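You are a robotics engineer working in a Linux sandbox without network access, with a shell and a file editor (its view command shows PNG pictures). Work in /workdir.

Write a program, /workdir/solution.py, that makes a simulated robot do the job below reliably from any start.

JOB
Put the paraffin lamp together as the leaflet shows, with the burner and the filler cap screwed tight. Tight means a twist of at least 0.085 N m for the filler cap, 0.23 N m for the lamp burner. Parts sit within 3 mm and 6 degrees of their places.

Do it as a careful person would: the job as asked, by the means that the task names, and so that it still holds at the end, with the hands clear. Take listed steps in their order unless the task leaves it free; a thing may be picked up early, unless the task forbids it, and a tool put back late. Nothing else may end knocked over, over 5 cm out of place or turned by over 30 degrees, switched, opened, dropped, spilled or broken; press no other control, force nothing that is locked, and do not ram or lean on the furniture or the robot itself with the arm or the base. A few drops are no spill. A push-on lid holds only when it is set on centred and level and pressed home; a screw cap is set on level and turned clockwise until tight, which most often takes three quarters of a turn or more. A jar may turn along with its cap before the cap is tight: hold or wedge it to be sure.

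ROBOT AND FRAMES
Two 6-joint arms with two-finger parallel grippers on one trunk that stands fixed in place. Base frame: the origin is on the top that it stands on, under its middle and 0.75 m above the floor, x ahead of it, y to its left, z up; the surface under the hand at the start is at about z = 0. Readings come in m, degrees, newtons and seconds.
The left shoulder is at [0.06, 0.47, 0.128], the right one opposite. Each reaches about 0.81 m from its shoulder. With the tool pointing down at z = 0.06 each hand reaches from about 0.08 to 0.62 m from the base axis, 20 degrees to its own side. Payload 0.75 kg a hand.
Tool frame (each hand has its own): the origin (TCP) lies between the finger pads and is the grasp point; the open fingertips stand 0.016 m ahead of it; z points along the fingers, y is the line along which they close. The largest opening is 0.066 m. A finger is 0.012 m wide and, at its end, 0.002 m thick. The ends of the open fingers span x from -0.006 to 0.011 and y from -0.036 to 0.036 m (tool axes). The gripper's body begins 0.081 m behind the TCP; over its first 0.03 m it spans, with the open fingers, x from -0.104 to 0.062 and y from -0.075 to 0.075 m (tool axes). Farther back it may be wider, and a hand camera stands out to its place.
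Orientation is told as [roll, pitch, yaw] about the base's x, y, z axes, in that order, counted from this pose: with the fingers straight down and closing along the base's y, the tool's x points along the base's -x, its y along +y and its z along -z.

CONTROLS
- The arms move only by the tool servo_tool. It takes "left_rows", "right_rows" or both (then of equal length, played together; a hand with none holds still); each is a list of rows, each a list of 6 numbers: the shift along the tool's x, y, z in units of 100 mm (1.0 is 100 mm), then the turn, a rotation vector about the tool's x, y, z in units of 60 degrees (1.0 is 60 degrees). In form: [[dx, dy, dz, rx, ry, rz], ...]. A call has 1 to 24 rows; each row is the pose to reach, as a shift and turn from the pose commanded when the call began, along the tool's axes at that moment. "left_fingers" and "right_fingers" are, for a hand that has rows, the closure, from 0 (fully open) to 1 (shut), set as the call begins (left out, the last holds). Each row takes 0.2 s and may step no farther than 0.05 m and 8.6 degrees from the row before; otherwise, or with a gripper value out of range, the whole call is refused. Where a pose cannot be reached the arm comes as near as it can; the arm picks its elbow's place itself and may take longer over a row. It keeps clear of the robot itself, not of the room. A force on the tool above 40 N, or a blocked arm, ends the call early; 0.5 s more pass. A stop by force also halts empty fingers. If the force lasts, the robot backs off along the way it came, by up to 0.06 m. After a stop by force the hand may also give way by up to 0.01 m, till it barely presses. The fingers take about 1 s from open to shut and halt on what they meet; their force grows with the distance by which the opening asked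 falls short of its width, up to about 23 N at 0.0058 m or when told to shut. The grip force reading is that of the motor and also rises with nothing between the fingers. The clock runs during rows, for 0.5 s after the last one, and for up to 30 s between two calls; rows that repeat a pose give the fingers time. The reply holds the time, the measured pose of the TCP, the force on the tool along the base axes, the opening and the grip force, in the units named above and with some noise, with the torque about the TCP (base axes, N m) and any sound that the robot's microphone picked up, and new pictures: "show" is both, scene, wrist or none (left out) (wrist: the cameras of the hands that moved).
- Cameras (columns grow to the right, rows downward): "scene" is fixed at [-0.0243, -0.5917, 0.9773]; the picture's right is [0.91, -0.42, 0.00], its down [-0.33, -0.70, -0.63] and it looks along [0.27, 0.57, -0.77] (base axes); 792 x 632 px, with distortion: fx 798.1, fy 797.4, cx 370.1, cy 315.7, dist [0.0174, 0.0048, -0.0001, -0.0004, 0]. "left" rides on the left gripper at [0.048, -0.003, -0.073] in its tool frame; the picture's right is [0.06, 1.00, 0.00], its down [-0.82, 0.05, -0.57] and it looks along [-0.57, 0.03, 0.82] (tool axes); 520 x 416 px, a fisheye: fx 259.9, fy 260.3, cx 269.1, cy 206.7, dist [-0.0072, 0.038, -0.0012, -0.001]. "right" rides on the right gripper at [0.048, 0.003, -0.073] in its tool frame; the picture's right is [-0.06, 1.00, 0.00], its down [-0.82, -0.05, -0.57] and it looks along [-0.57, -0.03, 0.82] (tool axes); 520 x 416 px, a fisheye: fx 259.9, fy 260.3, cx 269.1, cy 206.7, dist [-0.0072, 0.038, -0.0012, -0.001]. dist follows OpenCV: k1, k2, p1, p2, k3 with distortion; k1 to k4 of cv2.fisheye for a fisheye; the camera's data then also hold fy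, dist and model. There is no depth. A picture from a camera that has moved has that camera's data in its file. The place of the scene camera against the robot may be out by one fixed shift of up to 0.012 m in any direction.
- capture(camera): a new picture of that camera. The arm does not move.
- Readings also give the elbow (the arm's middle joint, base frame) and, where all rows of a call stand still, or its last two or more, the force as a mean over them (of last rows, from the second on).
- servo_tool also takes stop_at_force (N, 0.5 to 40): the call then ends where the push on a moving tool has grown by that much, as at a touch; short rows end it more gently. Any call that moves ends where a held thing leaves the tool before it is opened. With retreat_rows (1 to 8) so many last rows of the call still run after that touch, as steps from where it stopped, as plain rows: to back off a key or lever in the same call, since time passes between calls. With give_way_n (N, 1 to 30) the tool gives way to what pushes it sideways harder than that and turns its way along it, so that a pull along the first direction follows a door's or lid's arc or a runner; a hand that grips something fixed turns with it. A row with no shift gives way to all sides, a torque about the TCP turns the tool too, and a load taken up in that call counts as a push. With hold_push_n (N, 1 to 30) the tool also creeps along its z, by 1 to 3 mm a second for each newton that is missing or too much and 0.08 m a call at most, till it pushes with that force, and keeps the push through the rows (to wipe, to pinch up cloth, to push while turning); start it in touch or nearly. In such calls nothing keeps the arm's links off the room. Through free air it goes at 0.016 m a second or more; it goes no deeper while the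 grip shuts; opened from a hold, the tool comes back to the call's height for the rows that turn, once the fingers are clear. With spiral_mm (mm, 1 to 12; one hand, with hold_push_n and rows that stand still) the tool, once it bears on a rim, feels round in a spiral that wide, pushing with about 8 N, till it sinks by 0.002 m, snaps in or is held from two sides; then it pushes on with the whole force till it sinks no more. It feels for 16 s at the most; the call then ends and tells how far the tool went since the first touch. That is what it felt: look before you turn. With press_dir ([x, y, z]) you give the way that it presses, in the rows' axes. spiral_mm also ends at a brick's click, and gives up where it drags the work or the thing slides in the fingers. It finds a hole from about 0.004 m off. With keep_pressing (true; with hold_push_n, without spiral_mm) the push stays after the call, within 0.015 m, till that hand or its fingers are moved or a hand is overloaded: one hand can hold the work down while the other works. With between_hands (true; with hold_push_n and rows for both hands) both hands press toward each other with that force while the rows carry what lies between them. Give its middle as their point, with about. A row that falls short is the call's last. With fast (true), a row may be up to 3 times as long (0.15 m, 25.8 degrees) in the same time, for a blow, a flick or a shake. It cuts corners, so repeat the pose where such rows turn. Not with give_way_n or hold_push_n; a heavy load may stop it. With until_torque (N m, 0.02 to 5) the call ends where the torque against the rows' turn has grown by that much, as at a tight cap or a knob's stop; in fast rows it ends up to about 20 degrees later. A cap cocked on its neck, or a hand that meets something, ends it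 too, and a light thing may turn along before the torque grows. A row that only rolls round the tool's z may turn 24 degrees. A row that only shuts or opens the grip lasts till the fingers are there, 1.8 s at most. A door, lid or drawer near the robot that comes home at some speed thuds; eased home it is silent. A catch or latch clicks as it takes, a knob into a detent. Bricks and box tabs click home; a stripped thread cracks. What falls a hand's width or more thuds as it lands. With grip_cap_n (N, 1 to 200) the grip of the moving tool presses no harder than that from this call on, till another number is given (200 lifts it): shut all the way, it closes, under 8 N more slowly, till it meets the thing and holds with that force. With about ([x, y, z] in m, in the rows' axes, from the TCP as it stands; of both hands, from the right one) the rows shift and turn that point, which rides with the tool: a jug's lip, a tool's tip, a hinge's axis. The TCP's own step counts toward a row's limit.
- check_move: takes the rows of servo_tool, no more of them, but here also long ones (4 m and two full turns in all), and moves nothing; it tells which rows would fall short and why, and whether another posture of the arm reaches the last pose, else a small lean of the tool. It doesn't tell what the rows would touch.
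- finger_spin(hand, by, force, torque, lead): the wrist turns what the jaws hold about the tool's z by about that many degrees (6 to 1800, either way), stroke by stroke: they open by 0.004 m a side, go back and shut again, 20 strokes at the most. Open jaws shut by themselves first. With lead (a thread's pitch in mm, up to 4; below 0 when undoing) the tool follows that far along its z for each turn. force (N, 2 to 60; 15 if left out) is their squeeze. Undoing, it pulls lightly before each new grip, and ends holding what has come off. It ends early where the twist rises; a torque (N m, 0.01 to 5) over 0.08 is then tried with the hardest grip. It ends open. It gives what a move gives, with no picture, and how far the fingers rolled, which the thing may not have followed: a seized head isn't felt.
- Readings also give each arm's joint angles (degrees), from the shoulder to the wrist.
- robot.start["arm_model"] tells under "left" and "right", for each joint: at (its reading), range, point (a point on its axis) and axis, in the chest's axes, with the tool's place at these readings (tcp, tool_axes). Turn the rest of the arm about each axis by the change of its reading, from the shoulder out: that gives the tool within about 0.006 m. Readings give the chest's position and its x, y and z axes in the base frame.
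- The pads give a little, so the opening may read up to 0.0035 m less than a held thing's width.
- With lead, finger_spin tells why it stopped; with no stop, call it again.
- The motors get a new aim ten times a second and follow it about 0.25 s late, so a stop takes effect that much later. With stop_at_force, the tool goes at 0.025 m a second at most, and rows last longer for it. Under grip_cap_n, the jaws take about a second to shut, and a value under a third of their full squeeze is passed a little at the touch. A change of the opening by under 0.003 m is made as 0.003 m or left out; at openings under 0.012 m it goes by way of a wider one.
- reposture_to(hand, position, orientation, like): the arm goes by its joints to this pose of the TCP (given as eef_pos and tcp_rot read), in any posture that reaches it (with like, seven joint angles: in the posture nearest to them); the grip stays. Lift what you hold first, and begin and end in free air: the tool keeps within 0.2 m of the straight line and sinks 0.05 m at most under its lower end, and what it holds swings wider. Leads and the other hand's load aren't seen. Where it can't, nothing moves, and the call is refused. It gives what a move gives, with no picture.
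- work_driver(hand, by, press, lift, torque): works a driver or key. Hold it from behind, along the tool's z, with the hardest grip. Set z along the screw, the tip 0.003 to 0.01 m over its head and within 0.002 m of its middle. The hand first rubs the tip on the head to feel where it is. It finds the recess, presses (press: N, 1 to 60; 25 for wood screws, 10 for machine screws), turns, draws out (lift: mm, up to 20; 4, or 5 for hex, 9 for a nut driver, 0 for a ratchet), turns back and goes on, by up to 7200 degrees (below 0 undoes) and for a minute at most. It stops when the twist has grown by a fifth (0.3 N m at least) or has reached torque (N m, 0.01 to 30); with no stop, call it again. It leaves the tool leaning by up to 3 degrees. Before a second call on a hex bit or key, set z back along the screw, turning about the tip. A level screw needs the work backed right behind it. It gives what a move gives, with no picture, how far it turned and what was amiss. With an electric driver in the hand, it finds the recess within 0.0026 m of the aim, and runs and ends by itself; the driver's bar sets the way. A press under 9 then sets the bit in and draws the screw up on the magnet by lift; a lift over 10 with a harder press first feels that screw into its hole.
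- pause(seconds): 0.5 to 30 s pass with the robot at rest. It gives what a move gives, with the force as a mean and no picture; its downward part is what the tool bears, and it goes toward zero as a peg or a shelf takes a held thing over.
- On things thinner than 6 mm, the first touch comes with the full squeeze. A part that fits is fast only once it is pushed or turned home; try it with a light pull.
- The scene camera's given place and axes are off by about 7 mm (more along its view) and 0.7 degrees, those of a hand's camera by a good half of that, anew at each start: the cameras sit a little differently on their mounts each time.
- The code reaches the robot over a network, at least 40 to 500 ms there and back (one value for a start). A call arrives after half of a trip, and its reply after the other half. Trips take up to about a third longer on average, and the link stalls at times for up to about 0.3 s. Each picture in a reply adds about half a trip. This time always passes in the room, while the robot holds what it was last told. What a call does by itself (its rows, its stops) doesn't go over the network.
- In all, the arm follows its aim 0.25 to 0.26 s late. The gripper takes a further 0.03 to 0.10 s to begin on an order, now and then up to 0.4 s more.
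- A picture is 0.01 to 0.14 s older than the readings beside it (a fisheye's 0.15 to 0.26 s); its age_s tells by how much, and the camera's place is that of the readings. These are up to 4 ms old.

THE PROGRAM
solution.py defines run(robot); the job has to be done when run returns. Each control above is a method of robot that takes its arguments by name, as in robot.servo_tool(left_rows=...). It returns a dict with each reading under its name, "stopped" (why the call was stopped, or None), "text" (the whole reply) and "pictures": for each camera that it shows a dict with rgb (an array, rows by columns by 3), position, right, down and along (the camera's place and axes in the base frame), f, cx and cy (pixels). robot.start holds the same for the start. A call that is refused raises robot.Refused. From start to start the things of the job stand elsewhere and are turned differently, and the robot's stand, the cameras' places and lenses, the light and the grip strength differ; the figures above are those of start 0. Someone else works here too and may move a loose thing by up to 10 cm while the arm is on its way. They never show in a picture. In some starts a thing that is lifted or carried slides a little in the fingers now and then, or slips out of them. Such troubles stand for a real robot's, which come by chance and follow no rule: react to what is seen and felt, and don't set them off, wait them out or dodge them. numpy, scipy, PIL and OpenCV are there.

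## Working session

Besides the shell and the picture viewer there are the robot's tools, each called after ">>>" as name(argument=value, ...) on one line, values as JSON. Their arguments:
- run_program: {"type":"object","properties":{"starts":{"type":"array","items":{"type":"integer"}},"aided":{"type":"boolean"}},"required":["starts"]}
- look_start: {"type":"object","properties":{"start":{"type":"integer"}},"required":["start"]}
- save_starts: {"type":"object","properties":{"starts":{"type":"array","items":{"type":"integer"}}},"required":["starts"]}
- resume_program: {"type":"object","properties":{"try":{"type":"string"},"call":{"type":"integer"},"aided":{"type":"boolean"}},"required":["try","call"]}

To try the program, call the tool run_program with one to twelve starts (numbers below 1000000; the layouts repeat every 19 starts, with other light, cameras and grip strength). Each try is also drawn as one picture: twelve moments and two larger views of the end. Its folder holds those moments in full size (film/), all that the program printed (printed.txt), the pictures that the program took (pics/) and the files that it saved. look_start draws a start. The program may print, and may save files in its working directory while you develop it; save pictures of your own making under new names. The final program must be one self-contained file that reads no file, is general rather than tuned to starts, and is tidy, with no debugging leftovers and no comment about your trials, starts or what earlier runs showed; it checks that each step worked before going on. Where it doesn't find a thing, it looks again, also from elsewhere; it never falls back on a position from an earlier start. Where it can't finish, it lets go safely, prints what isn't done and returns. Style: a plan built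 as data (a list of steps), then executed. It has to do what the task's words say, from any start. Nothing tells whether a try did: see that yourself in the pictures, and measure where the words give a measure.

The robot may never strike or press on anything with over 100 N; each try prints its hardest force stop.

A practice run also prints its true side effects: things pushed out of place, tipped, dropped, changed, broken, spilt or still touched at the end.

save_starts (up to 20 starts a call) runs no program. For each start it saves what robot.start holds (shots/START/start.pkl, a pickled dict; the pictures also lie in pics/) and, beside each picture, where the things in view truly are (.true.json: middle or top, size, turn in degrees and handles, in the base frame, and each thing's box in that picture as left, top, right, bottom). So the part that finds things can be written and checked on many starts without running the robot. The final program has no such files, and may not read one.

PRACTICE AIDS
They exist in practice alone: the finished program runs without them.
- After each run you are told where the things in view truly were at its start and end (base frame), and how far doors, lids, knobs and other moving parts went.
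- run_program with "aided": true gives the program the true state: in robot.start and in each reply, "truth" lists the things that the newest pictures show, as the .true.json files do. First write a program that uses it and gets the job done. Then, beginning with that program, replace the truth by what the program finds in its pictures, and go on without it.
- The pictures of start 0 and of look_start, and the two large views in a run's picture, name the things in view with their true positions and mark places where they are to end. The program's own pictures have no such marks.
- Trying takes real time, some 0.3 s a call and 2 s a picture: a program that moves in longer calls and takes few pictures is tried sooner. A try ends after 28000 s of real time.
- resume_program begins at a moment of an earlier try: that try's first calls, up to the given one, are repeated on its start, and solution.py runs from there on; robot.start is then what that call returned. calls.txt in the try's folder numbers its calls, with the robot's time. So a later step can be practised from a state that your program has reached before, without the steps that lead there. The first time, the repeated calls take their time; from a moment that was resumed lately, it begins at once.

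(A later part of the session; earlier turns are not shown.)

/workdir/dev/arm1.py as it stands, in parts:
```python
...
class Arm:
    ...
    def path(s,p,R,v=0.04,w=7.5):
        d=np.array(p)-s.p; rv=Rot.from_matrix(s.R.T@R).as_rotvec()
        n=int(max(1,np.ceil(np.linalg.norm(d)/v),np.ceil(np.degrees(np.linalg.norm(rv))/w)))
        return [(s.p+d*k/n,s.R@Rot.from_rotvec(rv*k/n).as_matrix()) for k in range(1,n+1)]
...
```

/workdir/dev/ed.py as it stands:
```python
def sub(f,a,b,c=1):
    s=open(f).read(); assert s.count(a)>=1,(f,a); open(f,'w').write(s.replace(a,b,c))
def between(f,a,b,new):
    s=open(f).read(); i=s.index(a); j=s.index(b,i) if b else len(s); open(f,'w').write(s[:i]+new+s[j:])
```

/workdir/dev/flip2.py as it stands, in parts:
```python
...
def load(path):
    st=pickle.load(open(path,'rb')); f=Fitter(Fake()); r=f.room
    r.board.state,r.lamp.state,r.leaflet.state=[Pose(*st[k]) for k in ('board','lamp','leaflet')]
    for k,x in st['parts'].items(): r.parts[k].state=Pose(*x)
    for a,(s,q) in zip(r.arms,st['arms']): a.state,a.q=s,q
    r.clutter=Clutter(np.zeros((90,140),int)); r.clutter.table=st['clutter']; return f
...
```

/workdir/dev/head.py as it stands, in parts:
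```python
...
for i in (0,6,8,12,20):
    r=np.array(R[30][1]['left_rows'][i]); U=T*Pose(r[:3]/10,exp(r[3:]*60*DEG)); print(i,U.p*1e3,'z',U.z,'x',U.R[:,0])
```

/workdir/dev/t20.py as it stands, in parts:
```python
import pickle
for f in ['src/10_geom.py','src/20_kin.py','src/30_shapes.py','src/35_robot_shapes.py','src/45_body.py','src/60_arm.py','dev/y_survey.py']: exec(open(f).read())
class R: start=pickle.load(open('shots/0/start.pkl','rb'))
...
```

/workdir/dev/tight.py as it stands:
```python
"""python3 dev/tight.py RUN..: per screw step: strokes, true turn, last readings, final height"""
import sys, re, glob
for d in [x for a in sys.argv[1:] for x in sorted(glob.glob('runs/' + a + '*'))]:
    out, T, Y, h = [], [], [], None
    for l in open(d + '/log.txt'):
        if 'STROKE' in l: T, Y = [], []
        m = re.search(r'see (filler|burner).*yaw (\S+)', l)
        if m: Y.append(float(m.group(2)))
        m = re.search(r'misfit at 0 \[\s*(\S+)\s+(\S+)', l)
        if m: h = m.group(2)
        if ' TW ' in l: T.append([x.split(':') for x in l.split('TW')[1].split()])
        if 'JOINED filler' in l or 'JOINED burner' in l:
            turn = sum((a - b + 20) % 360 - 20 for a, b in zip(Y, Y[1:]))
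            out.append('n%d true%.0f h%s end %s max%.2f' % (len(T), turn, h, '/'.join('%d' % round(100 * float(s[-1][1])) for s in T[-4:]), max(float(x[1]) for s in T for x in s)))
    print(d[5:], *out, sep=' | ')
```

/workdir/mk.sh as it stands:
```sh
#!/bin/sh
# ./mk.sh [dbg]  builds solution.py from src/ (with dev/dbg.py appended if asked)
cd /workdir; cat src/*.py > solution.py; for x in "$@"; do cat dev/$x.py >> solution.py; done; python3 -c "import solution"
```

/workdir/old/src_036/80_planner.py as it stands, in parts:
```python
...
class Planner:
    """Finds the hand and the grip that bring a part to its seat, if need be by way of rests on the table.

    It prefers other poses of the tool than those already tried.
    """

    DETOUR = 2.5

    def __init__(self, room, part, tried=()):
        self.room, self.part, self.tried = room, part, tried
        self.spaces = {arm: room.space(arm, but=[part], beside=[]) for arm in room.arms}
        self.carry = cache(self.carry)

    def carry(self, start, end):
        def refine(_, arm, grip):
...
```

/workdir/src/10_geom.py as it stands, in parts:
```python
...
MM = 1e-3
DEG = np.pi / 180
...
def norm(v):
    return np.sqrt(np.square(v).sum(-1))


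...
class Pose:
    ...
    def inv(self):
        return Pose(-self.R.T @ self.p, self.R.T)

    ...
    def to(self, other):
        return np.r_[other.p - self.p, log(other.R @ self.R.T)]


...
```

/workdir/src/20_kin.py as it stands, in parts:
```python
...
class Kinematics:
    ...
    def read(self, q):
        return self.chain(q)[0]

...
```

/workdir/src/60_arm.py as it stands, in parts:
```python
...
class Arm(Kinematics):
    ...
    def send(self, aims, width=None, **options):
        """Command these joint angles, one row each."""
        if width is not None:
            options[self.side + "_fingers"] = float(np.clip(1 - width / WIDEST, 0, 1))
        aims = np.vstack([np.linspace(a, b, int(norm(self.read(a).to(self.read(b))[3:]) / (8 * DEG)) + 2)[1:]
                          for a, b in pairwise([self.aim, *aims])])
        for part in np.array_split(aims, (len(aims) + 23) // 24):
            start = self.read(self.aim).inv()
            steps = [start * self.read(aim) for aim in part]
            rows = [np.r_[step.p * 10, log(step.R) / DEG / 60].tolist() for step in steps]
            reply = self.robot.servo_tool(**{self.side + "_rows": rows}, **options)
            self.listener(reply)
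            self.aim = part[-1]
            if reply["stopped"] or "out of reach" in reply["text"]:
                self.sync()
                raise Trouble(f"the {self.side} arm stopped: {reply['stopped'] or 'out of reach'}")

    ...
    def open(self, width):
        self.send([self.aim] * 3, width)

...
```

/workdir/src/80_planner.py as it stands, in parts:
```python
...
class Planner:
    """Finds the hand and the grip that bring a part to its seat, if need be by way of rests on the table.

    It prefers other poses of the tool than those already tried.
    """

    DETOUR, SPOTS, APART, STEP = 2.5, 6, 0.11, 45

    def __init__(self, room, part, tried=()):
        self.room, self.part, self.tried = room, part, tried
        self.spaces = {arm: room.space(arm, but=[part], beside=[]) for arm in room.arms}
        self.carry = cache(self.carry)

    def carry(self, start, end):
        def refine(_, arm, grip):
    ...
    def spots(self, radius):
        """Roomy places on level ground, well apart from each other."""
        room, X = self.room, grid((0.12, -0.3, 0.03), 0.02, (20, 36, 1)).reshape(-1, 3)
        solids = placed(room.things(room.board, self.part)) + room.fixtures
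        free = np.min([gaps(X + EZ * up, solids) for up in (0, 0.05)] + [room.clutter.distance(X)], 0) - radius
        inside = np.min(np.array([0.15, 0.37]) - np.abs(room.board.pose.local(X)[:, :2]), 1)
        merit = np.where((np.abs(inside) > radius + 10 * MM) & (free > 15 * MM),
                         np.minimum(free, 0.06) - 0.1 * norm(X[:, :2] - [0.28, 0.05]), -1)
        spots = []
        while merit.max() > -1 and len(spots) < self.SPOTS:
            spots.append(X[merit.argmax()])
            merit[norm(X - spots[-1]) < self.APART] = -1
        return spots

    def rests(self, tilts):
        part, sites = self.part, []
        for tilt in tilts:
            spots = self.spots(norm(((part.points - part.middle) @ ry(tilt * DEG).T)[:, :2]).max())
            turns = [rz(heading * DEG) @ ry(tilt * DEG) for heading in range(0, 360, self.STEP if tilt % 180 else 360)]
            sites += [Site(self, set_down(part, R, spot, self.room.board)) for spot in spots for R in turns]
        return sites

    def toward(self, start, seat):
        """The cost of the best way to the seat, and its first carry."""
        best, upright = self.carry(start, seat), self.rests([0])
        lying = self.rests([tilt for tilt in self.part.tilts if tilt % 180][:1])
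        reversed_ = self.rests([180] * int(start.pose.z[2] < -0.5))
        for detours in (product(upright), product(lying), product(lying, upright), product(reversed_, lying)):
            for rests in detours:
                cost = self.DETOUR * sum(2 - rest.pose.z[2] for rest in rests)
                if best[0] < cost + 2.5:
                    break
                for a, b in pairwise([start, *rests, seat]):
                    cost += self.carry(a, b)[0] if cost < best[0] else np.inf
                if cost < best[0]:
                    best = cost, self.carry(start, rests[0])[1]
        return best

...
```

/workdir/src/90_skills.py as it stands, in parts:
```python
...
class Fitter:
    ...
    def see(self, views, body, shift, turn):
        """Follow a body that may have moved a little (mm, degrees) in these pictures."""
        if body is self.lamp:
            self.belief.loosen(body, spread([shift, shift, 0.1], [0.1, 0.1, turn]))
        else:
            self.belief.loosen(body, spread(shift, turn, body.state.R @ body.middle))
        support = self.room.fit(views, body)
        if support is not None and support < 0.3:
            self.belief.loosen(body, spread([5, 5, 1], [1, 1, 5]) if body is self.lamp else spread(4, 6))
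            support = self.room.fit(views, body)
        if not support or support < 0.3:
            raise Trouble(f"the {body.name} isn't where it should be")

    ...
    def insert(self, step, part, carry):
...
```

```bash
cd /workdir && python3 - <<'E'
import sys; sys.path.insert(0,'dev')
from ed import sub, between
f='src/80_planner.py'
sub(f,'len(spots) < self.SPOTS','len(spots) < 8'); sub(f,'< self.APART] = -1','< 0.09] = -1'); sub(f,'self.STEP if tilt % 180','30 if tilt % 180')
sub(f,'DETOUR, SPOTS, APART, STEP = 2.5, 6, 0.11, 45','DETOUR = 2.5'); sub(f,'reversed_','upturned',2)
import pickle, numpy as np
from scipy.spatial.transform import Rotation as R
f=open('runs/038_start42/replies.pkl','rb'); pickle.load(f)
for i in range(1,1187):
    n,k,r=pickle.load(f)
    if isinstance(r,str) and 'steps farther' in r:
        rows=np.array(k.get('left_rows') or k.get('right_rows')); Q=R.from_rotvec(rows[:,3:]*np.pi/3)
        print(i,np.round(np.linalg.norm(np.diff(rows[:,:3],axis=0),axis=1)*100),np.round(np.degrees((Q[1:]*Q[:-1].inv()).magnitude()),1),np.round(np.linalg.norm(np.diff(rows[:,3:],axis=0),axis=1)*60,1),np.round(np.linalg.norm(rows[-1,3:])*60))
E
grep -v "settled" runs/038_start55/log.txt | grep -B9 -A1 -m1 "^shade: the font" | sed 's/terr//; s/^\[[0-9]* /[/; s/  */ /g; s/\[ /[/g; s/ q \[.*//' | cut -c1-130
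```

```text
731 [14. 14. 14. 13. 13. 13. 13. 13. 13. 13. 13. 54. 22. 22. 22. 22. 21. 21.] [5.3 5.3 5.3 5.4 5.4 5.4 5.4 5.5 5.5 5.5 5.5 6.3 3.5 3.5 3.5 3.6 3.6 3.6] [5.3 5.3 5.3 5.4 5.4 5.4 5.4 5.5 5.5 5.5 5.5 6.5 3.7 3.7 3.7 3.7 3.7 3.7] 54.0
[c842 1884s] route right 2
[c846 1900s] plan shade
[c846 1900s] CARRY shade left grip z 70 beta 23 cost 0.1+0.3 to seat
[c849 1908s] see shade #122 sup 0.79 moved [-0.3 0.2 -0.1] 0.3 [1.1 0.5 0.6] tilt 0/0 yaw -90.0
[c851 1914s] see shade #123 sup 0.81 moved [-0.1 -0.1 -0.1] 0.0 [0.9 0.4 0.5] tilt 0/0 yaw -90.0
[c856 1923s] shut left 57.5 32.3
[c858 1926s] see shade #124 sup 0.76 moved [-1.4 0.6 -1.4] 0.3 [0.9 0.4 0.5] tilt 1/0 yaw -90.0
[c858 1926s] route left 6
[c863 1943s] see font #125 sup -1.00 moved [0. 0. 0.] 0.0 [-0.3 -1.3 -0.1] tilt 0/0 yaw -91.0
shade: the font isn't where it should be
[c863 1943s] LET GO
```

```bash
cd /workdir && python3 - <<'E'
import sys; sys.path.insert(0,'dev')
from ed import sub, between
f='src/90_skills.py'
sub(f,'''        """Follow a body that may have moved a little (mm, degrees) in these pictures."""''','''        """Follow a body that may have moved a little (mm, degrees) in these pictures; the lamp may be hidden."""''')
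sub(f,'''        if support is not None and support < 0.3:
''','''        if support is None and body is self.lamp:
            return
        if support is not None and support < 0.3:
''')
f='src/60_arm.py'
between(f,'''        aims = np.vstack([np.linspace(a, b''','''        for part in np.array_split''','''        legs = [(a, b, self.read(a).to(self.read(b))) for a, b in pairwise([self.aim, *aims])]
        aims = np.vstack([np.linspace(a, b, int(max(norm(way[:3]) / (45 * MM), norm(way[3:]) / (8 * DEG))) + 2)[1:]
                          for a, b, way in legs])
''')
E
awk 'length>120{print FILENAME": "FNR": "length}' src/*.py; ./mk.sh dbg
```

```text
(no output)
```

>>> run_program(starts=[112,131,80,99,67,64,60], aided=true)

```text
start 112: the program ran to its end; ended at 1453 s after 778 calls; force stops 0; side effects: none; picture: runs/039_start112/film.png
truly, at the start (base frame, m): round wick middle [0.265, 0.36, 0.039], turned 149.0 degrees; flame spreader middle [0.46, 0.043, 0.03], turned 15.0 degrees; shade ring middle [0.482, -0.168, 0.023], turned -120.0 degrees; lamp chimney middle [0.058, 0.117, 0.026], turned -82.0 degrees; opal lamp shade middle [0.38, 0.36, 0.052], turned -90.0 degrees; filler cap middle [0.141, 0.123, 0.007], turned 167.0 degrees; lamp burner middle [0.322, -0.106, 0.037], turned 175.0 degrees; lamp font middle [0.29, 0.09, 0.095], turned -90.0 degrees; khaki shorts middle [0.341, -0.424, 0.034], its own corners (two of the hem, then the upper outer ends) [[0.351, -0.378, 0.001], [0.222, -0.387, 0.001], [0.223, -0.491, 0.006], [0.371, -0.517, 0.002]], the middle of its top edge [0.265, -0.444, 0.001], 18% lying open; lamp board middle [0.32, 0.09, 0.012], turned -90.0 degrees; paraffin lamp leaflet middle [0.609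, 0.389, 0.133], turned -83.0 degrees
truly, at the end (base frame, m): shade ring middle [0.29, 0.091, 0.168], turned -32.0 degrees; lamp chimney middle [0.289, 0.092, 0.221], turned -56.0 degrees; opal lamp shade middle [0.289, 0.09, 0.213], turned -168.0 degrees; filler cap middle [0.289, 0.039, 0.128], turned -125.0 degrees; khaki shorts middle [0.341, -0.424, 0.034], its own corners (two of the hem, then the upper outer ends) [[0.351, -0.378, 0.001], [0.222, -0.387, 0.001], [0.223, -0.491, 0.006], [0.371, -0.517, 0.002]], the middle of its top edge [0.265, -0.444, 0.001], 18% lying open; paraffin lamp leaflet middle [0.609, 0.389, 0.133], turned -83.0 degrees
The lamp is put together.

[953 c778 1453s] END mem 342 cpu 149

start 131: the program ran to its end; ended at 2052 s after 983 calls; force stops 0; side effects: none; picture: runs/039_start131/film.png
truly, at the start (base frame, m): round wick middle [0.265, 0.36, 0.039], turned 149.0 degrees; flame spreader middle [0.46, 0.043, 0.03], turned 15.0 degrees; shade ring middle [0.482, -0.168, 0.023], turned -120.0 degrees; lamp chimney middle [0.058, 0.117, 0.026], turned -82.0 degrees; opal lamp shade middle [0.38, 0.36, 0.052], turned -90.0 degrees; filler cap middle [0.141, 0.123, 0.007], turned 167.0 degrees; lamp burner middle [0.322, -0.106, 0.037], turned 175.0 degrees; khaki shorts middle [0.341, -0.424, 0.034], its own corners (two of the hem, then the upper outer ends) [[0.351, -0.378, 0.001], [0.222, -0.387, 0.001], [0.223, -0.491, 0.006], [0.371, -0.517, 0.002]], the middle of its top edge [0.265, -0.444, 0.001], 18% lying open; lamp font middle [0.29, 0.09, 0.095], turned -90.0 degrees; lamp board middle [0.32, 0.09, 0.012], turned -90.0 degrees; paraffin lamp leaflet middle [0.609, 0.389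, 0.133], turned -83.0 degrees
truly, at the end (base frame, m): shade ring middle [0.29, 0.09, 0.168], turned -42.0 degrees; lamp chimney middle [0.289, 0.089, 0.221], turned 90.0 degrees; opal lamp shade middle [0.29, 0.089, 0.213], turned -136.0 degrees; filler cap middle [0.288, 0.038, 0.128], turned 178.0 degrees; khaki shorts middle [0.341, -0.424, 0.034], its own corners (two of the hem, then the upper outer ends) [[0.351, -0.378, 0.001], [0.222, -0.387, 0.001], [0.223, -0.491, 0.006], [0.371, -0.517, 0.002]], the middle of its top edge [0.265, -0.444, 0.001], 18% lying open; paraffin lamp leaflet middle [0.609, 0.389, 0.133], turned -83.0 degrees
chimney: the chimney isn't where it should be
The lamp is put together.

[1293 c983 2052s] END mem 365 cpu 284

start 80: the program ran to its end; ended at 1501 s after 750 calls; force stops 0; side effects: none; picture: runs/039_start80/film.png
truly, at the start (base frame, m): round wick middle [0.452, -0.006, 0.039], turned -179.0 degrees; flame spreader middle [0.149, -0.049, 0.018], turned -169.0 degrees; shade ring middle [0.43, -0.202, 0.026], turned -40.0 degrees; lamp chimney middle [0.209, 0.37, 0.079], turned 45.0 degrees; opal lamp shade middle [0.347, 0.33, 0.052], turned 103.0 degrees; filler cap middle [0.128, 0.233, 0.007], turned -43.0 degrees; lamp burner middle [0.259, -0.11, 0.037], turned -90.0 degrees; lamp font middle [0.29, 0.04, 0.095], turned -90.0 degrees; lamp board middle [0.32, 0.04, 0.012], turned -90.0 degrees; paraffin lamp leaflet middle [0.622, 0.276, 0.133], turned -81.0 degrees; khaki shorts middle [0.341, -0.474, 0.034], its own corners (two of the hem, then the upper outer ends) [[0.351, -0.428, 0.001], [0.222, -0.437, 0.001], [0.223, -0.541, 0.006], [0.371, -0.567, 0.002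]], the middle of its top edge [0.265, -0.494, 0.001], 18% lying open
truly, at the end (base frame, m): shade ring middle [0.287, 0.042, 0.168], turned 32.0 degrees; lamp chimney middle [0.288, 0.043, 0.221], turned 22.0 degrees; opal lamp shade middle [0.288, 0.041, 0.213], turned 113.0 degrees; filler cap middle [0.284, -0.009, 0.128], turned 148.0 degrees; lamp burner middle [0.286, 0.043, 0.145], turned -98.0 degrees; khaki shorts middle [0.341, -0.474, 0.034], its own corners (two of the hem, then the upper outer ends) [[0.351, -0.428, 0.001], [0.222, -0.437, 0.001], [0.223, -0.541, 0.006], [0.371, -0.567, 0.002]], the middle of its top edge [0.265, -0.494, 0.001], 18% lying open
filler cap: the filler cap has moved
The lamp is put together.

[957 c750 1501s] END mem 337 cpu 127

start 99: the program ran to its end; ended at 1366 s after 747 calls; force stops 0; side effects: none; picture: runs/039_start99/film.png
truly, at the start (base frame, m): round wick middle [0.452, -0.006, 0.039], turned -179.0 degrees; flame spreader middle [0.149, -0.049, 0.018], turned -169.0 degrees; shade ring middle [0.43, -0.202, 0.026], turned -40.0 degrees; lamp chimney middle [0.209, 0.37, 0.079], turned 45.0 degrees; opal lamp shade middle [0.347, 0.33, 0.052], turned 103.0 degrees; filler cap middle [0.128, 0.233, 0.007], turned -43.0 degrees; lamp burner middle [0.259, -0.11, 0.037], turned -90.0 degrees; lamp font middle [0.29, 0.04, 0.095], turned -90.0 degrees; lamp board middle [0.32, 0.04, 0.012], turned -90.0 degrees; khaki shorts middle [0.341, -0.474, 0.034], its own corners (two of the hem, then the upper outer ends) [[0.351, -0.428, 0.001], [0.222, -0.437, 0.001], [0.223, -0.541, 0.006], [0.371, -0.567, 0.002]], the middle of its top edge [0.265, -0.494, 0.001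], 18% lying open; paraffin lamp leaflet middle [0.622, 0.276, 0.133], turned -81.0 degrees
truly, at the end (base frame, m): shade ring middle [0.288, 0.041, 0.168], turned 25.0 degrees; lamp chimney middle [0.289, 0.041, 0.221], turned 17.0 degrees; opal lamp shade middle [0.289, 0.04, 0.213], turned 82.0 degrees; filler cap middle [0.287, -0.01, 0.128], turned 132.0 degrees; lamp burner middle [0.288, 0.042, 0.145], turned -93.0 degrees; khaki shorts middle [0.341, -0.474, 0.034], its own corners (two of the hem, then the upper outer ends) [[0.351, -0.428, 0.001], [0.222, -0.437, 0.001], [0.223, -0.541, 0.006], [0.371, -0.567, 0.002]], the middle of its top edge [0.265, -0.494, 0.001], 18% lying open
The lamp is put together.

[853 c747 1366s] END mem 322 cpu 96

start 67: the program ran to its end; ended at 1363 s after 711 calls; force stops 0; side effects: none; picture: runs/039_start67/film.png
truly, at the start (base frame, m): round wick middle [0.141, 0.236, 0.027], turned 33.0 degrees; flame spreader middle [0.418, 0.105, 0.03], turned 151.0 degrees; shade ring middle [0.42, -0.2, 0.026], turned -12.0 degrees; lamp chimney middle [0.594, 0.002, 0.026], turned 77.0 degrees; opal lamp shade middle [0.351, 0.348, 0.052], turned 178.0 degrees; filler cap middle [0.178, 0.181, 0.019], turned -117.0 degrees; lamp burner middle [0.151, 0.055, 0.032], turned 101.0 degrees; khaki shorts middle [0.341, -0.424, 0.034], its own corners (two of the hem, then the upper outer ends) [[0.351, -0.378, 0.001], [0.222, -0.387, 0.001], [0.223, -0.491, 0.006], [0.371, -0.517, 0.002]], the middle of its top edge [0.265, -0.444, 0.001], 18% lying open; lamp font middle [0.29, 0.09, 0.095], turned -90.0 degrees; paraffin lamp leaflet middle [0.599, 0.375, 0.133], turned -86.0 degrees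; lamp board middle [0.32, 0.09, 0.012], turned -90.0 degrees
truly, at the end (base frame, m): shade ring middle [0.289, 0.092, 0.168], turned 58.0 degrees; lamp chimney middle [0.29, 0.092, 0.221], turned 110.0 degrees; opal lamp shade middle [0.29, 0.091, 0.213], turned 147.0 degrees; filler cap middle [0.289, 0.039, 0.128], turned 6.0 degrees; khaki shorts middle [0.341, -0.424, 0.034], its own corners (two of the hem, then the upper outer ends) [[0.351, -0.378, 0.001], [0.222, -0.387, 0.001], [0.223, -0.491, 0.006], [0.371, -0.517, 0.002]], the middle of its top edge [0.265, -0.444, 0.001], 18% lying open; paraffin lamp leaflet middle [0.599, 0.375, 0.133], turned -86.0 degrees
wick: the wick has moved
The lamp is put together.

[817 c711 1363s] END mem 320 cpu 93

start 64: the program ran to its end; ended at 1478 s after 761 calls; force stops 0; side effects: none; picture: runs/039_start64/film.png
truly, at the start (base frame, m): round wick middle [0.346, 0.184, 0.039], turned 115.0 degrees; flame spreader middle [0.073, 0.092, 0.012], turned 89.0 degrees; shade ring middle [0.447, -0.14, 0.026], turned 158.0 degrees; lamp chimney middle [0.432, 0.172, 0.079], turned -111.0 degrees; opal lamp shade middle [0.383, 0.401, 0.052], turned 72.0 degrees; filler cap middle [0.179, 0.018, 0.019], turned -163.0 degrees; lamp burner middle [0.196, -0.255, 0.037], turned -162.0 degrees; lamp font middle [0.29, 0.04, 0.095], turned -90.0 degrees; lamp board middle [0.32, 0.04, 0.012], turned -90.0 degrees; paraffin lamp leaflet middle [0.592, 0.279, 0.133], turned -91.0 degrees
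truly, at the end (base frame, m): shade ring middle [0.29, 0.041, 0.168], turned -146.0 degrees; lamp chimney middle [0.29, 0.041, 0.221], turned -143.0 degrees; opal lamp shade middle [0.289, 0.043, 0.213], turned -3.0 degrees; filler cap middle [0.289, -0.01, 0.128], turned -127.0 degrees; khaki shorts middle [0.341, -0.473, 0.034], its own corners (two of the hem, then the upper outer ends) [[0.351, -0.428, 0.001], [0.222, -0.437, 0.001], [0.223, -0.541, 0.006], [0.371, -0.567, 0.002]], the middle of its top edge [0.265, -0.494, 0.001], 18% lying open
flame spreader: the flame spreader isn't where it should be
The lamp is put together.

[897 c761 1478s] END mem 490 cpu 112

start 60: the program ran to its end; ended at 1342 s after 704 calls; force stops 0; side effects: none; picture: runs/039_start60/film.png
truly, at the start (base frame, m): round wick middle [0.136, 0.317, 0.015], turned 90.0 degrees; flame spreader middle [0.371, -0.125, 0.03], turned -91.0 degrees; shade ring middle [0.395, -0.26, 0.026], turned -168.0 degrees; lamp chimney middle [0.211, 0.176, 0.079], turned -135.0 degrees; opal lamp shade middle [0.363, 0.318, 0.052], turned 119.0 degrees; filler cap middle [0.403, 0.142, 0.019], turned 42.0 degrees; lamp burner middle [0.49, -0.081, 0.032], turned -170.0 degrees; lamp font middle [0.29, 0.04, 0.095], turned -90.0 degrees; khaki shorts middle [0.341, -0.474, 0.034], its own corners (two of the hem, then the upper outer ends) [[0.351, -0.428, 0.001], [0.222, -0.437, 0.001], [0.223, -0.541, 0.006], [0.371, -0.567, 0.002]], the middle of its top edge [0.265, -0.494, 0.001], 18% lying open; lamp board middle [0.32, 0.04, 0.012], turned -90.0 degrees; paraffin lamp leaflet middle [0.619, 0.287, 0.133], turned -88.0 degrees
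truly, at the end (base frame, m): shade ring middle [0.289, 0.041, 0.168], turned -105.0 degrees; lamp chimney middle [0.289, 0.041, 0.221], turned -135.0 degrees; opal lamp shade middle [0.29, 0.04, 0.213], turned 90.0 degrees; filler cap middle [0.288, -0.011, 0.128], turned 47.0 degrees; lamp burner middle [0.288, 0.042, 0.145], turned -155.0 degrees; khaki shorts middle [0.341, -0.474, 0.034], its own corners (two of the hem, then the upper outer ends) [[0.351, -0.428, 0.001], [0.222, -0.437, 0.001], [0.223, -0.541, 0.006], [0.371, -0.567, 0.002]], the middle of its top edge [0.265, -0.494, 0.001], 18% lying open
The lamp is put together.

[814 c704 1342s] END mem 317 cpu 69
```

```bash
cd /workdir; cp solution.py old/sol_039.py; python3 dev/tight.py 039 | cut -c4-; H() { grep -v "see font\|settled\|route" runs/$1/log.txt | grep -B$3 -A$4 -m1 "$2" | sed 's/terr//; s/^\[[0-9]* /[/; s/  */ /g; s/\[ /[/g; s/filler //; s/flame //; s/ q \[.*//; s/board.*//; s/moved \[[^]]*\]//' | cut -c1-105; }; H 039_start131 "^chimney" 4 0;  H 039_start64 "^flame" 3 0; grep "CARRY filler\|CARRY chim" runs/039_start131/log.txt | sed 's/^\[[^]]*\]//; s/  */ /g; s/ q .*//; s/CARRY//' | cut -c1-100; grep -h "JOINED shade (" runs/039*/log.txt | sed 's/.*shade//'
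```

```text
_start112 | n10 true715 h0.5 end 6/16/17/19 max0.19 | n5 true720 h-0.1 end 8/42/47/45 max0.47
_start131 | n10 true732 h0.6 end 6/16/20/23 max0.23 | n5 true713 h0.2 end 8/37/43/43 max0.43
_start60 | n12 true736 h0.5 end 23/14/19/20 max0.23 | n5 true729 h0.1 end 8/39/49/48 max0.49
_start64 | n10 true716 h0.4 end 9/20/17/14 max0.20 | n5 true720 h0.2 end 6/44/47/81 max0.81
_start67 | n10 true729 h0.5 end 2/17/16/17 max0.17 | n5 true710 h0.3 end 7/42/40/37 max0.42
_start80 | n10 true718 h0.7 end 6/19/17/16 max0.19 | n5 true729 h0.3 end 9/37/41/38 max0.41
_start99 | n10 true736 h0.7 end 4/15/32/21 max0.32 | n5 true735 h0.4 end 9/45/44/42 max0.45
[c776 1628s] misfit at 9 [2.2 4.2 1.9] [-0.6 2.1]
[c786 1639s] see chimney #100 sup 0.45  1.1 [0.5 -1.1 -2.4] tilt 1/1 yaw -36.0
[c786 1639s] misfit at 9 [2.1 3.7 1.3] [0.6 2. ]
[c797 1652s] see chimney #101 sup 0.30  0.0 [2.9 -1.4 -15.1] tilt 1/3 yaw -37.0
chimney: the chimney isn't where it should be
[c468 846s] CARRY spreader left grip z 26 beta -68 cost 0.3+2.1 to seat
[c472 861s] see spreader #50 sup 0.74  0.7 [-1.3 1.5 -0.2] tilt 90/90 yaw 89.0
[c474 866s] see spreader #51 sup 0.01  0.0 [-76.3 -27.5 0.8] tilt 90/71 yaw -174.0
spreader: the flame spreader isn't where it should be
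  filler cap left grip z 6 beta -180 cost 2.3+0.3 to rest [200. -40. 26.] [ 0. 0. -1.]
  filler cap right grip z 6 beta -169 cost 1.2+0.6 to rest [200. -40. 26.] [ 0. 0. -1.]
  filler cap left grip z 6 beta -180 cost 1.3+0.3 to rest [200. -40. 26.] [ 0. 0. -1.]
  filler cap left grip z 8 beta 0 cost 1.4+0.0 to seat
  filler cap right grip z 6 beta 135 cost 2.2+0.7 to rest [ 293.9 -216.5 24.4] [ 0.9 -0.5 0. ]
  filler cap right grip z 8 beta 56 cost 0.6+1.0 to seat
  chimney left grip z 112 beta -34 cost 1.2+0.5 to seat
  chimney left grip z 112 beta 11 cost 0.0+0.1 to seat
 ([0.289, 0.09, 0.213], 0, -168.0) ([0.289, 0.091, 0.095], 0, -90.0)
 ([0.29, 0.089, 0.213], 0, -136.0) ([0.289, 0.09, 0.095], 0, -91.0)
 ([0.29, 0.04, 0.213], 0, 90.0) ([0.289, 0.041, 0.095], 0, -91.0)
 ([0.289, 0.043, 0.213], 0, -3.0) ([0.289, 0.042, 0.095], 0, -91.0)
 ([0.29, 0.091, 0.213], 0, 147.0) ([0.289, 0.091, 0.095], 0, -91.0)
 ([0.288, 0.041, 0.213], 0, 113.0) ([0.287, 0.043, 0.095], 0, -93.0)
 ([0.289, 0.04, 0.213], 0, 82.0) ([0.289, 0.042, 0.095], 0, -91.0)
```

```bash
cd /workdir && ls && cat mk.sh && wc -l src/* solution.py
```

```text
dev
mk.sh
old
pics
runs
shots
show_truth.py
solution.py
src
start0
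tmp
#!/bin/sh
# ./mk.sh [dbg]  builds solution.py from src/ (with dev/dbg.py appended if asked)
cd /workdir; cat src/*.py > solution.py; for x in "$@"; do cat dev/$x.py >> solution.py; done; python3 -c "import solution"
   130 src/10_geom.py
   105 src/20_kin.py
   160 src/30_shapes.py
    37 src/35_robot_shapes.py
    30 src/37_part_shapes.py
   238 src/40_view.py
   107 src/45_belief.py
   257 src/50_find.py
    77 src/55_parts.py
   136 src/60_arm.py
   241 src/70_room.py
   187 src/80_planner.py
   367 src/90_skills.py
  2186 solution.py
  4258 total
```

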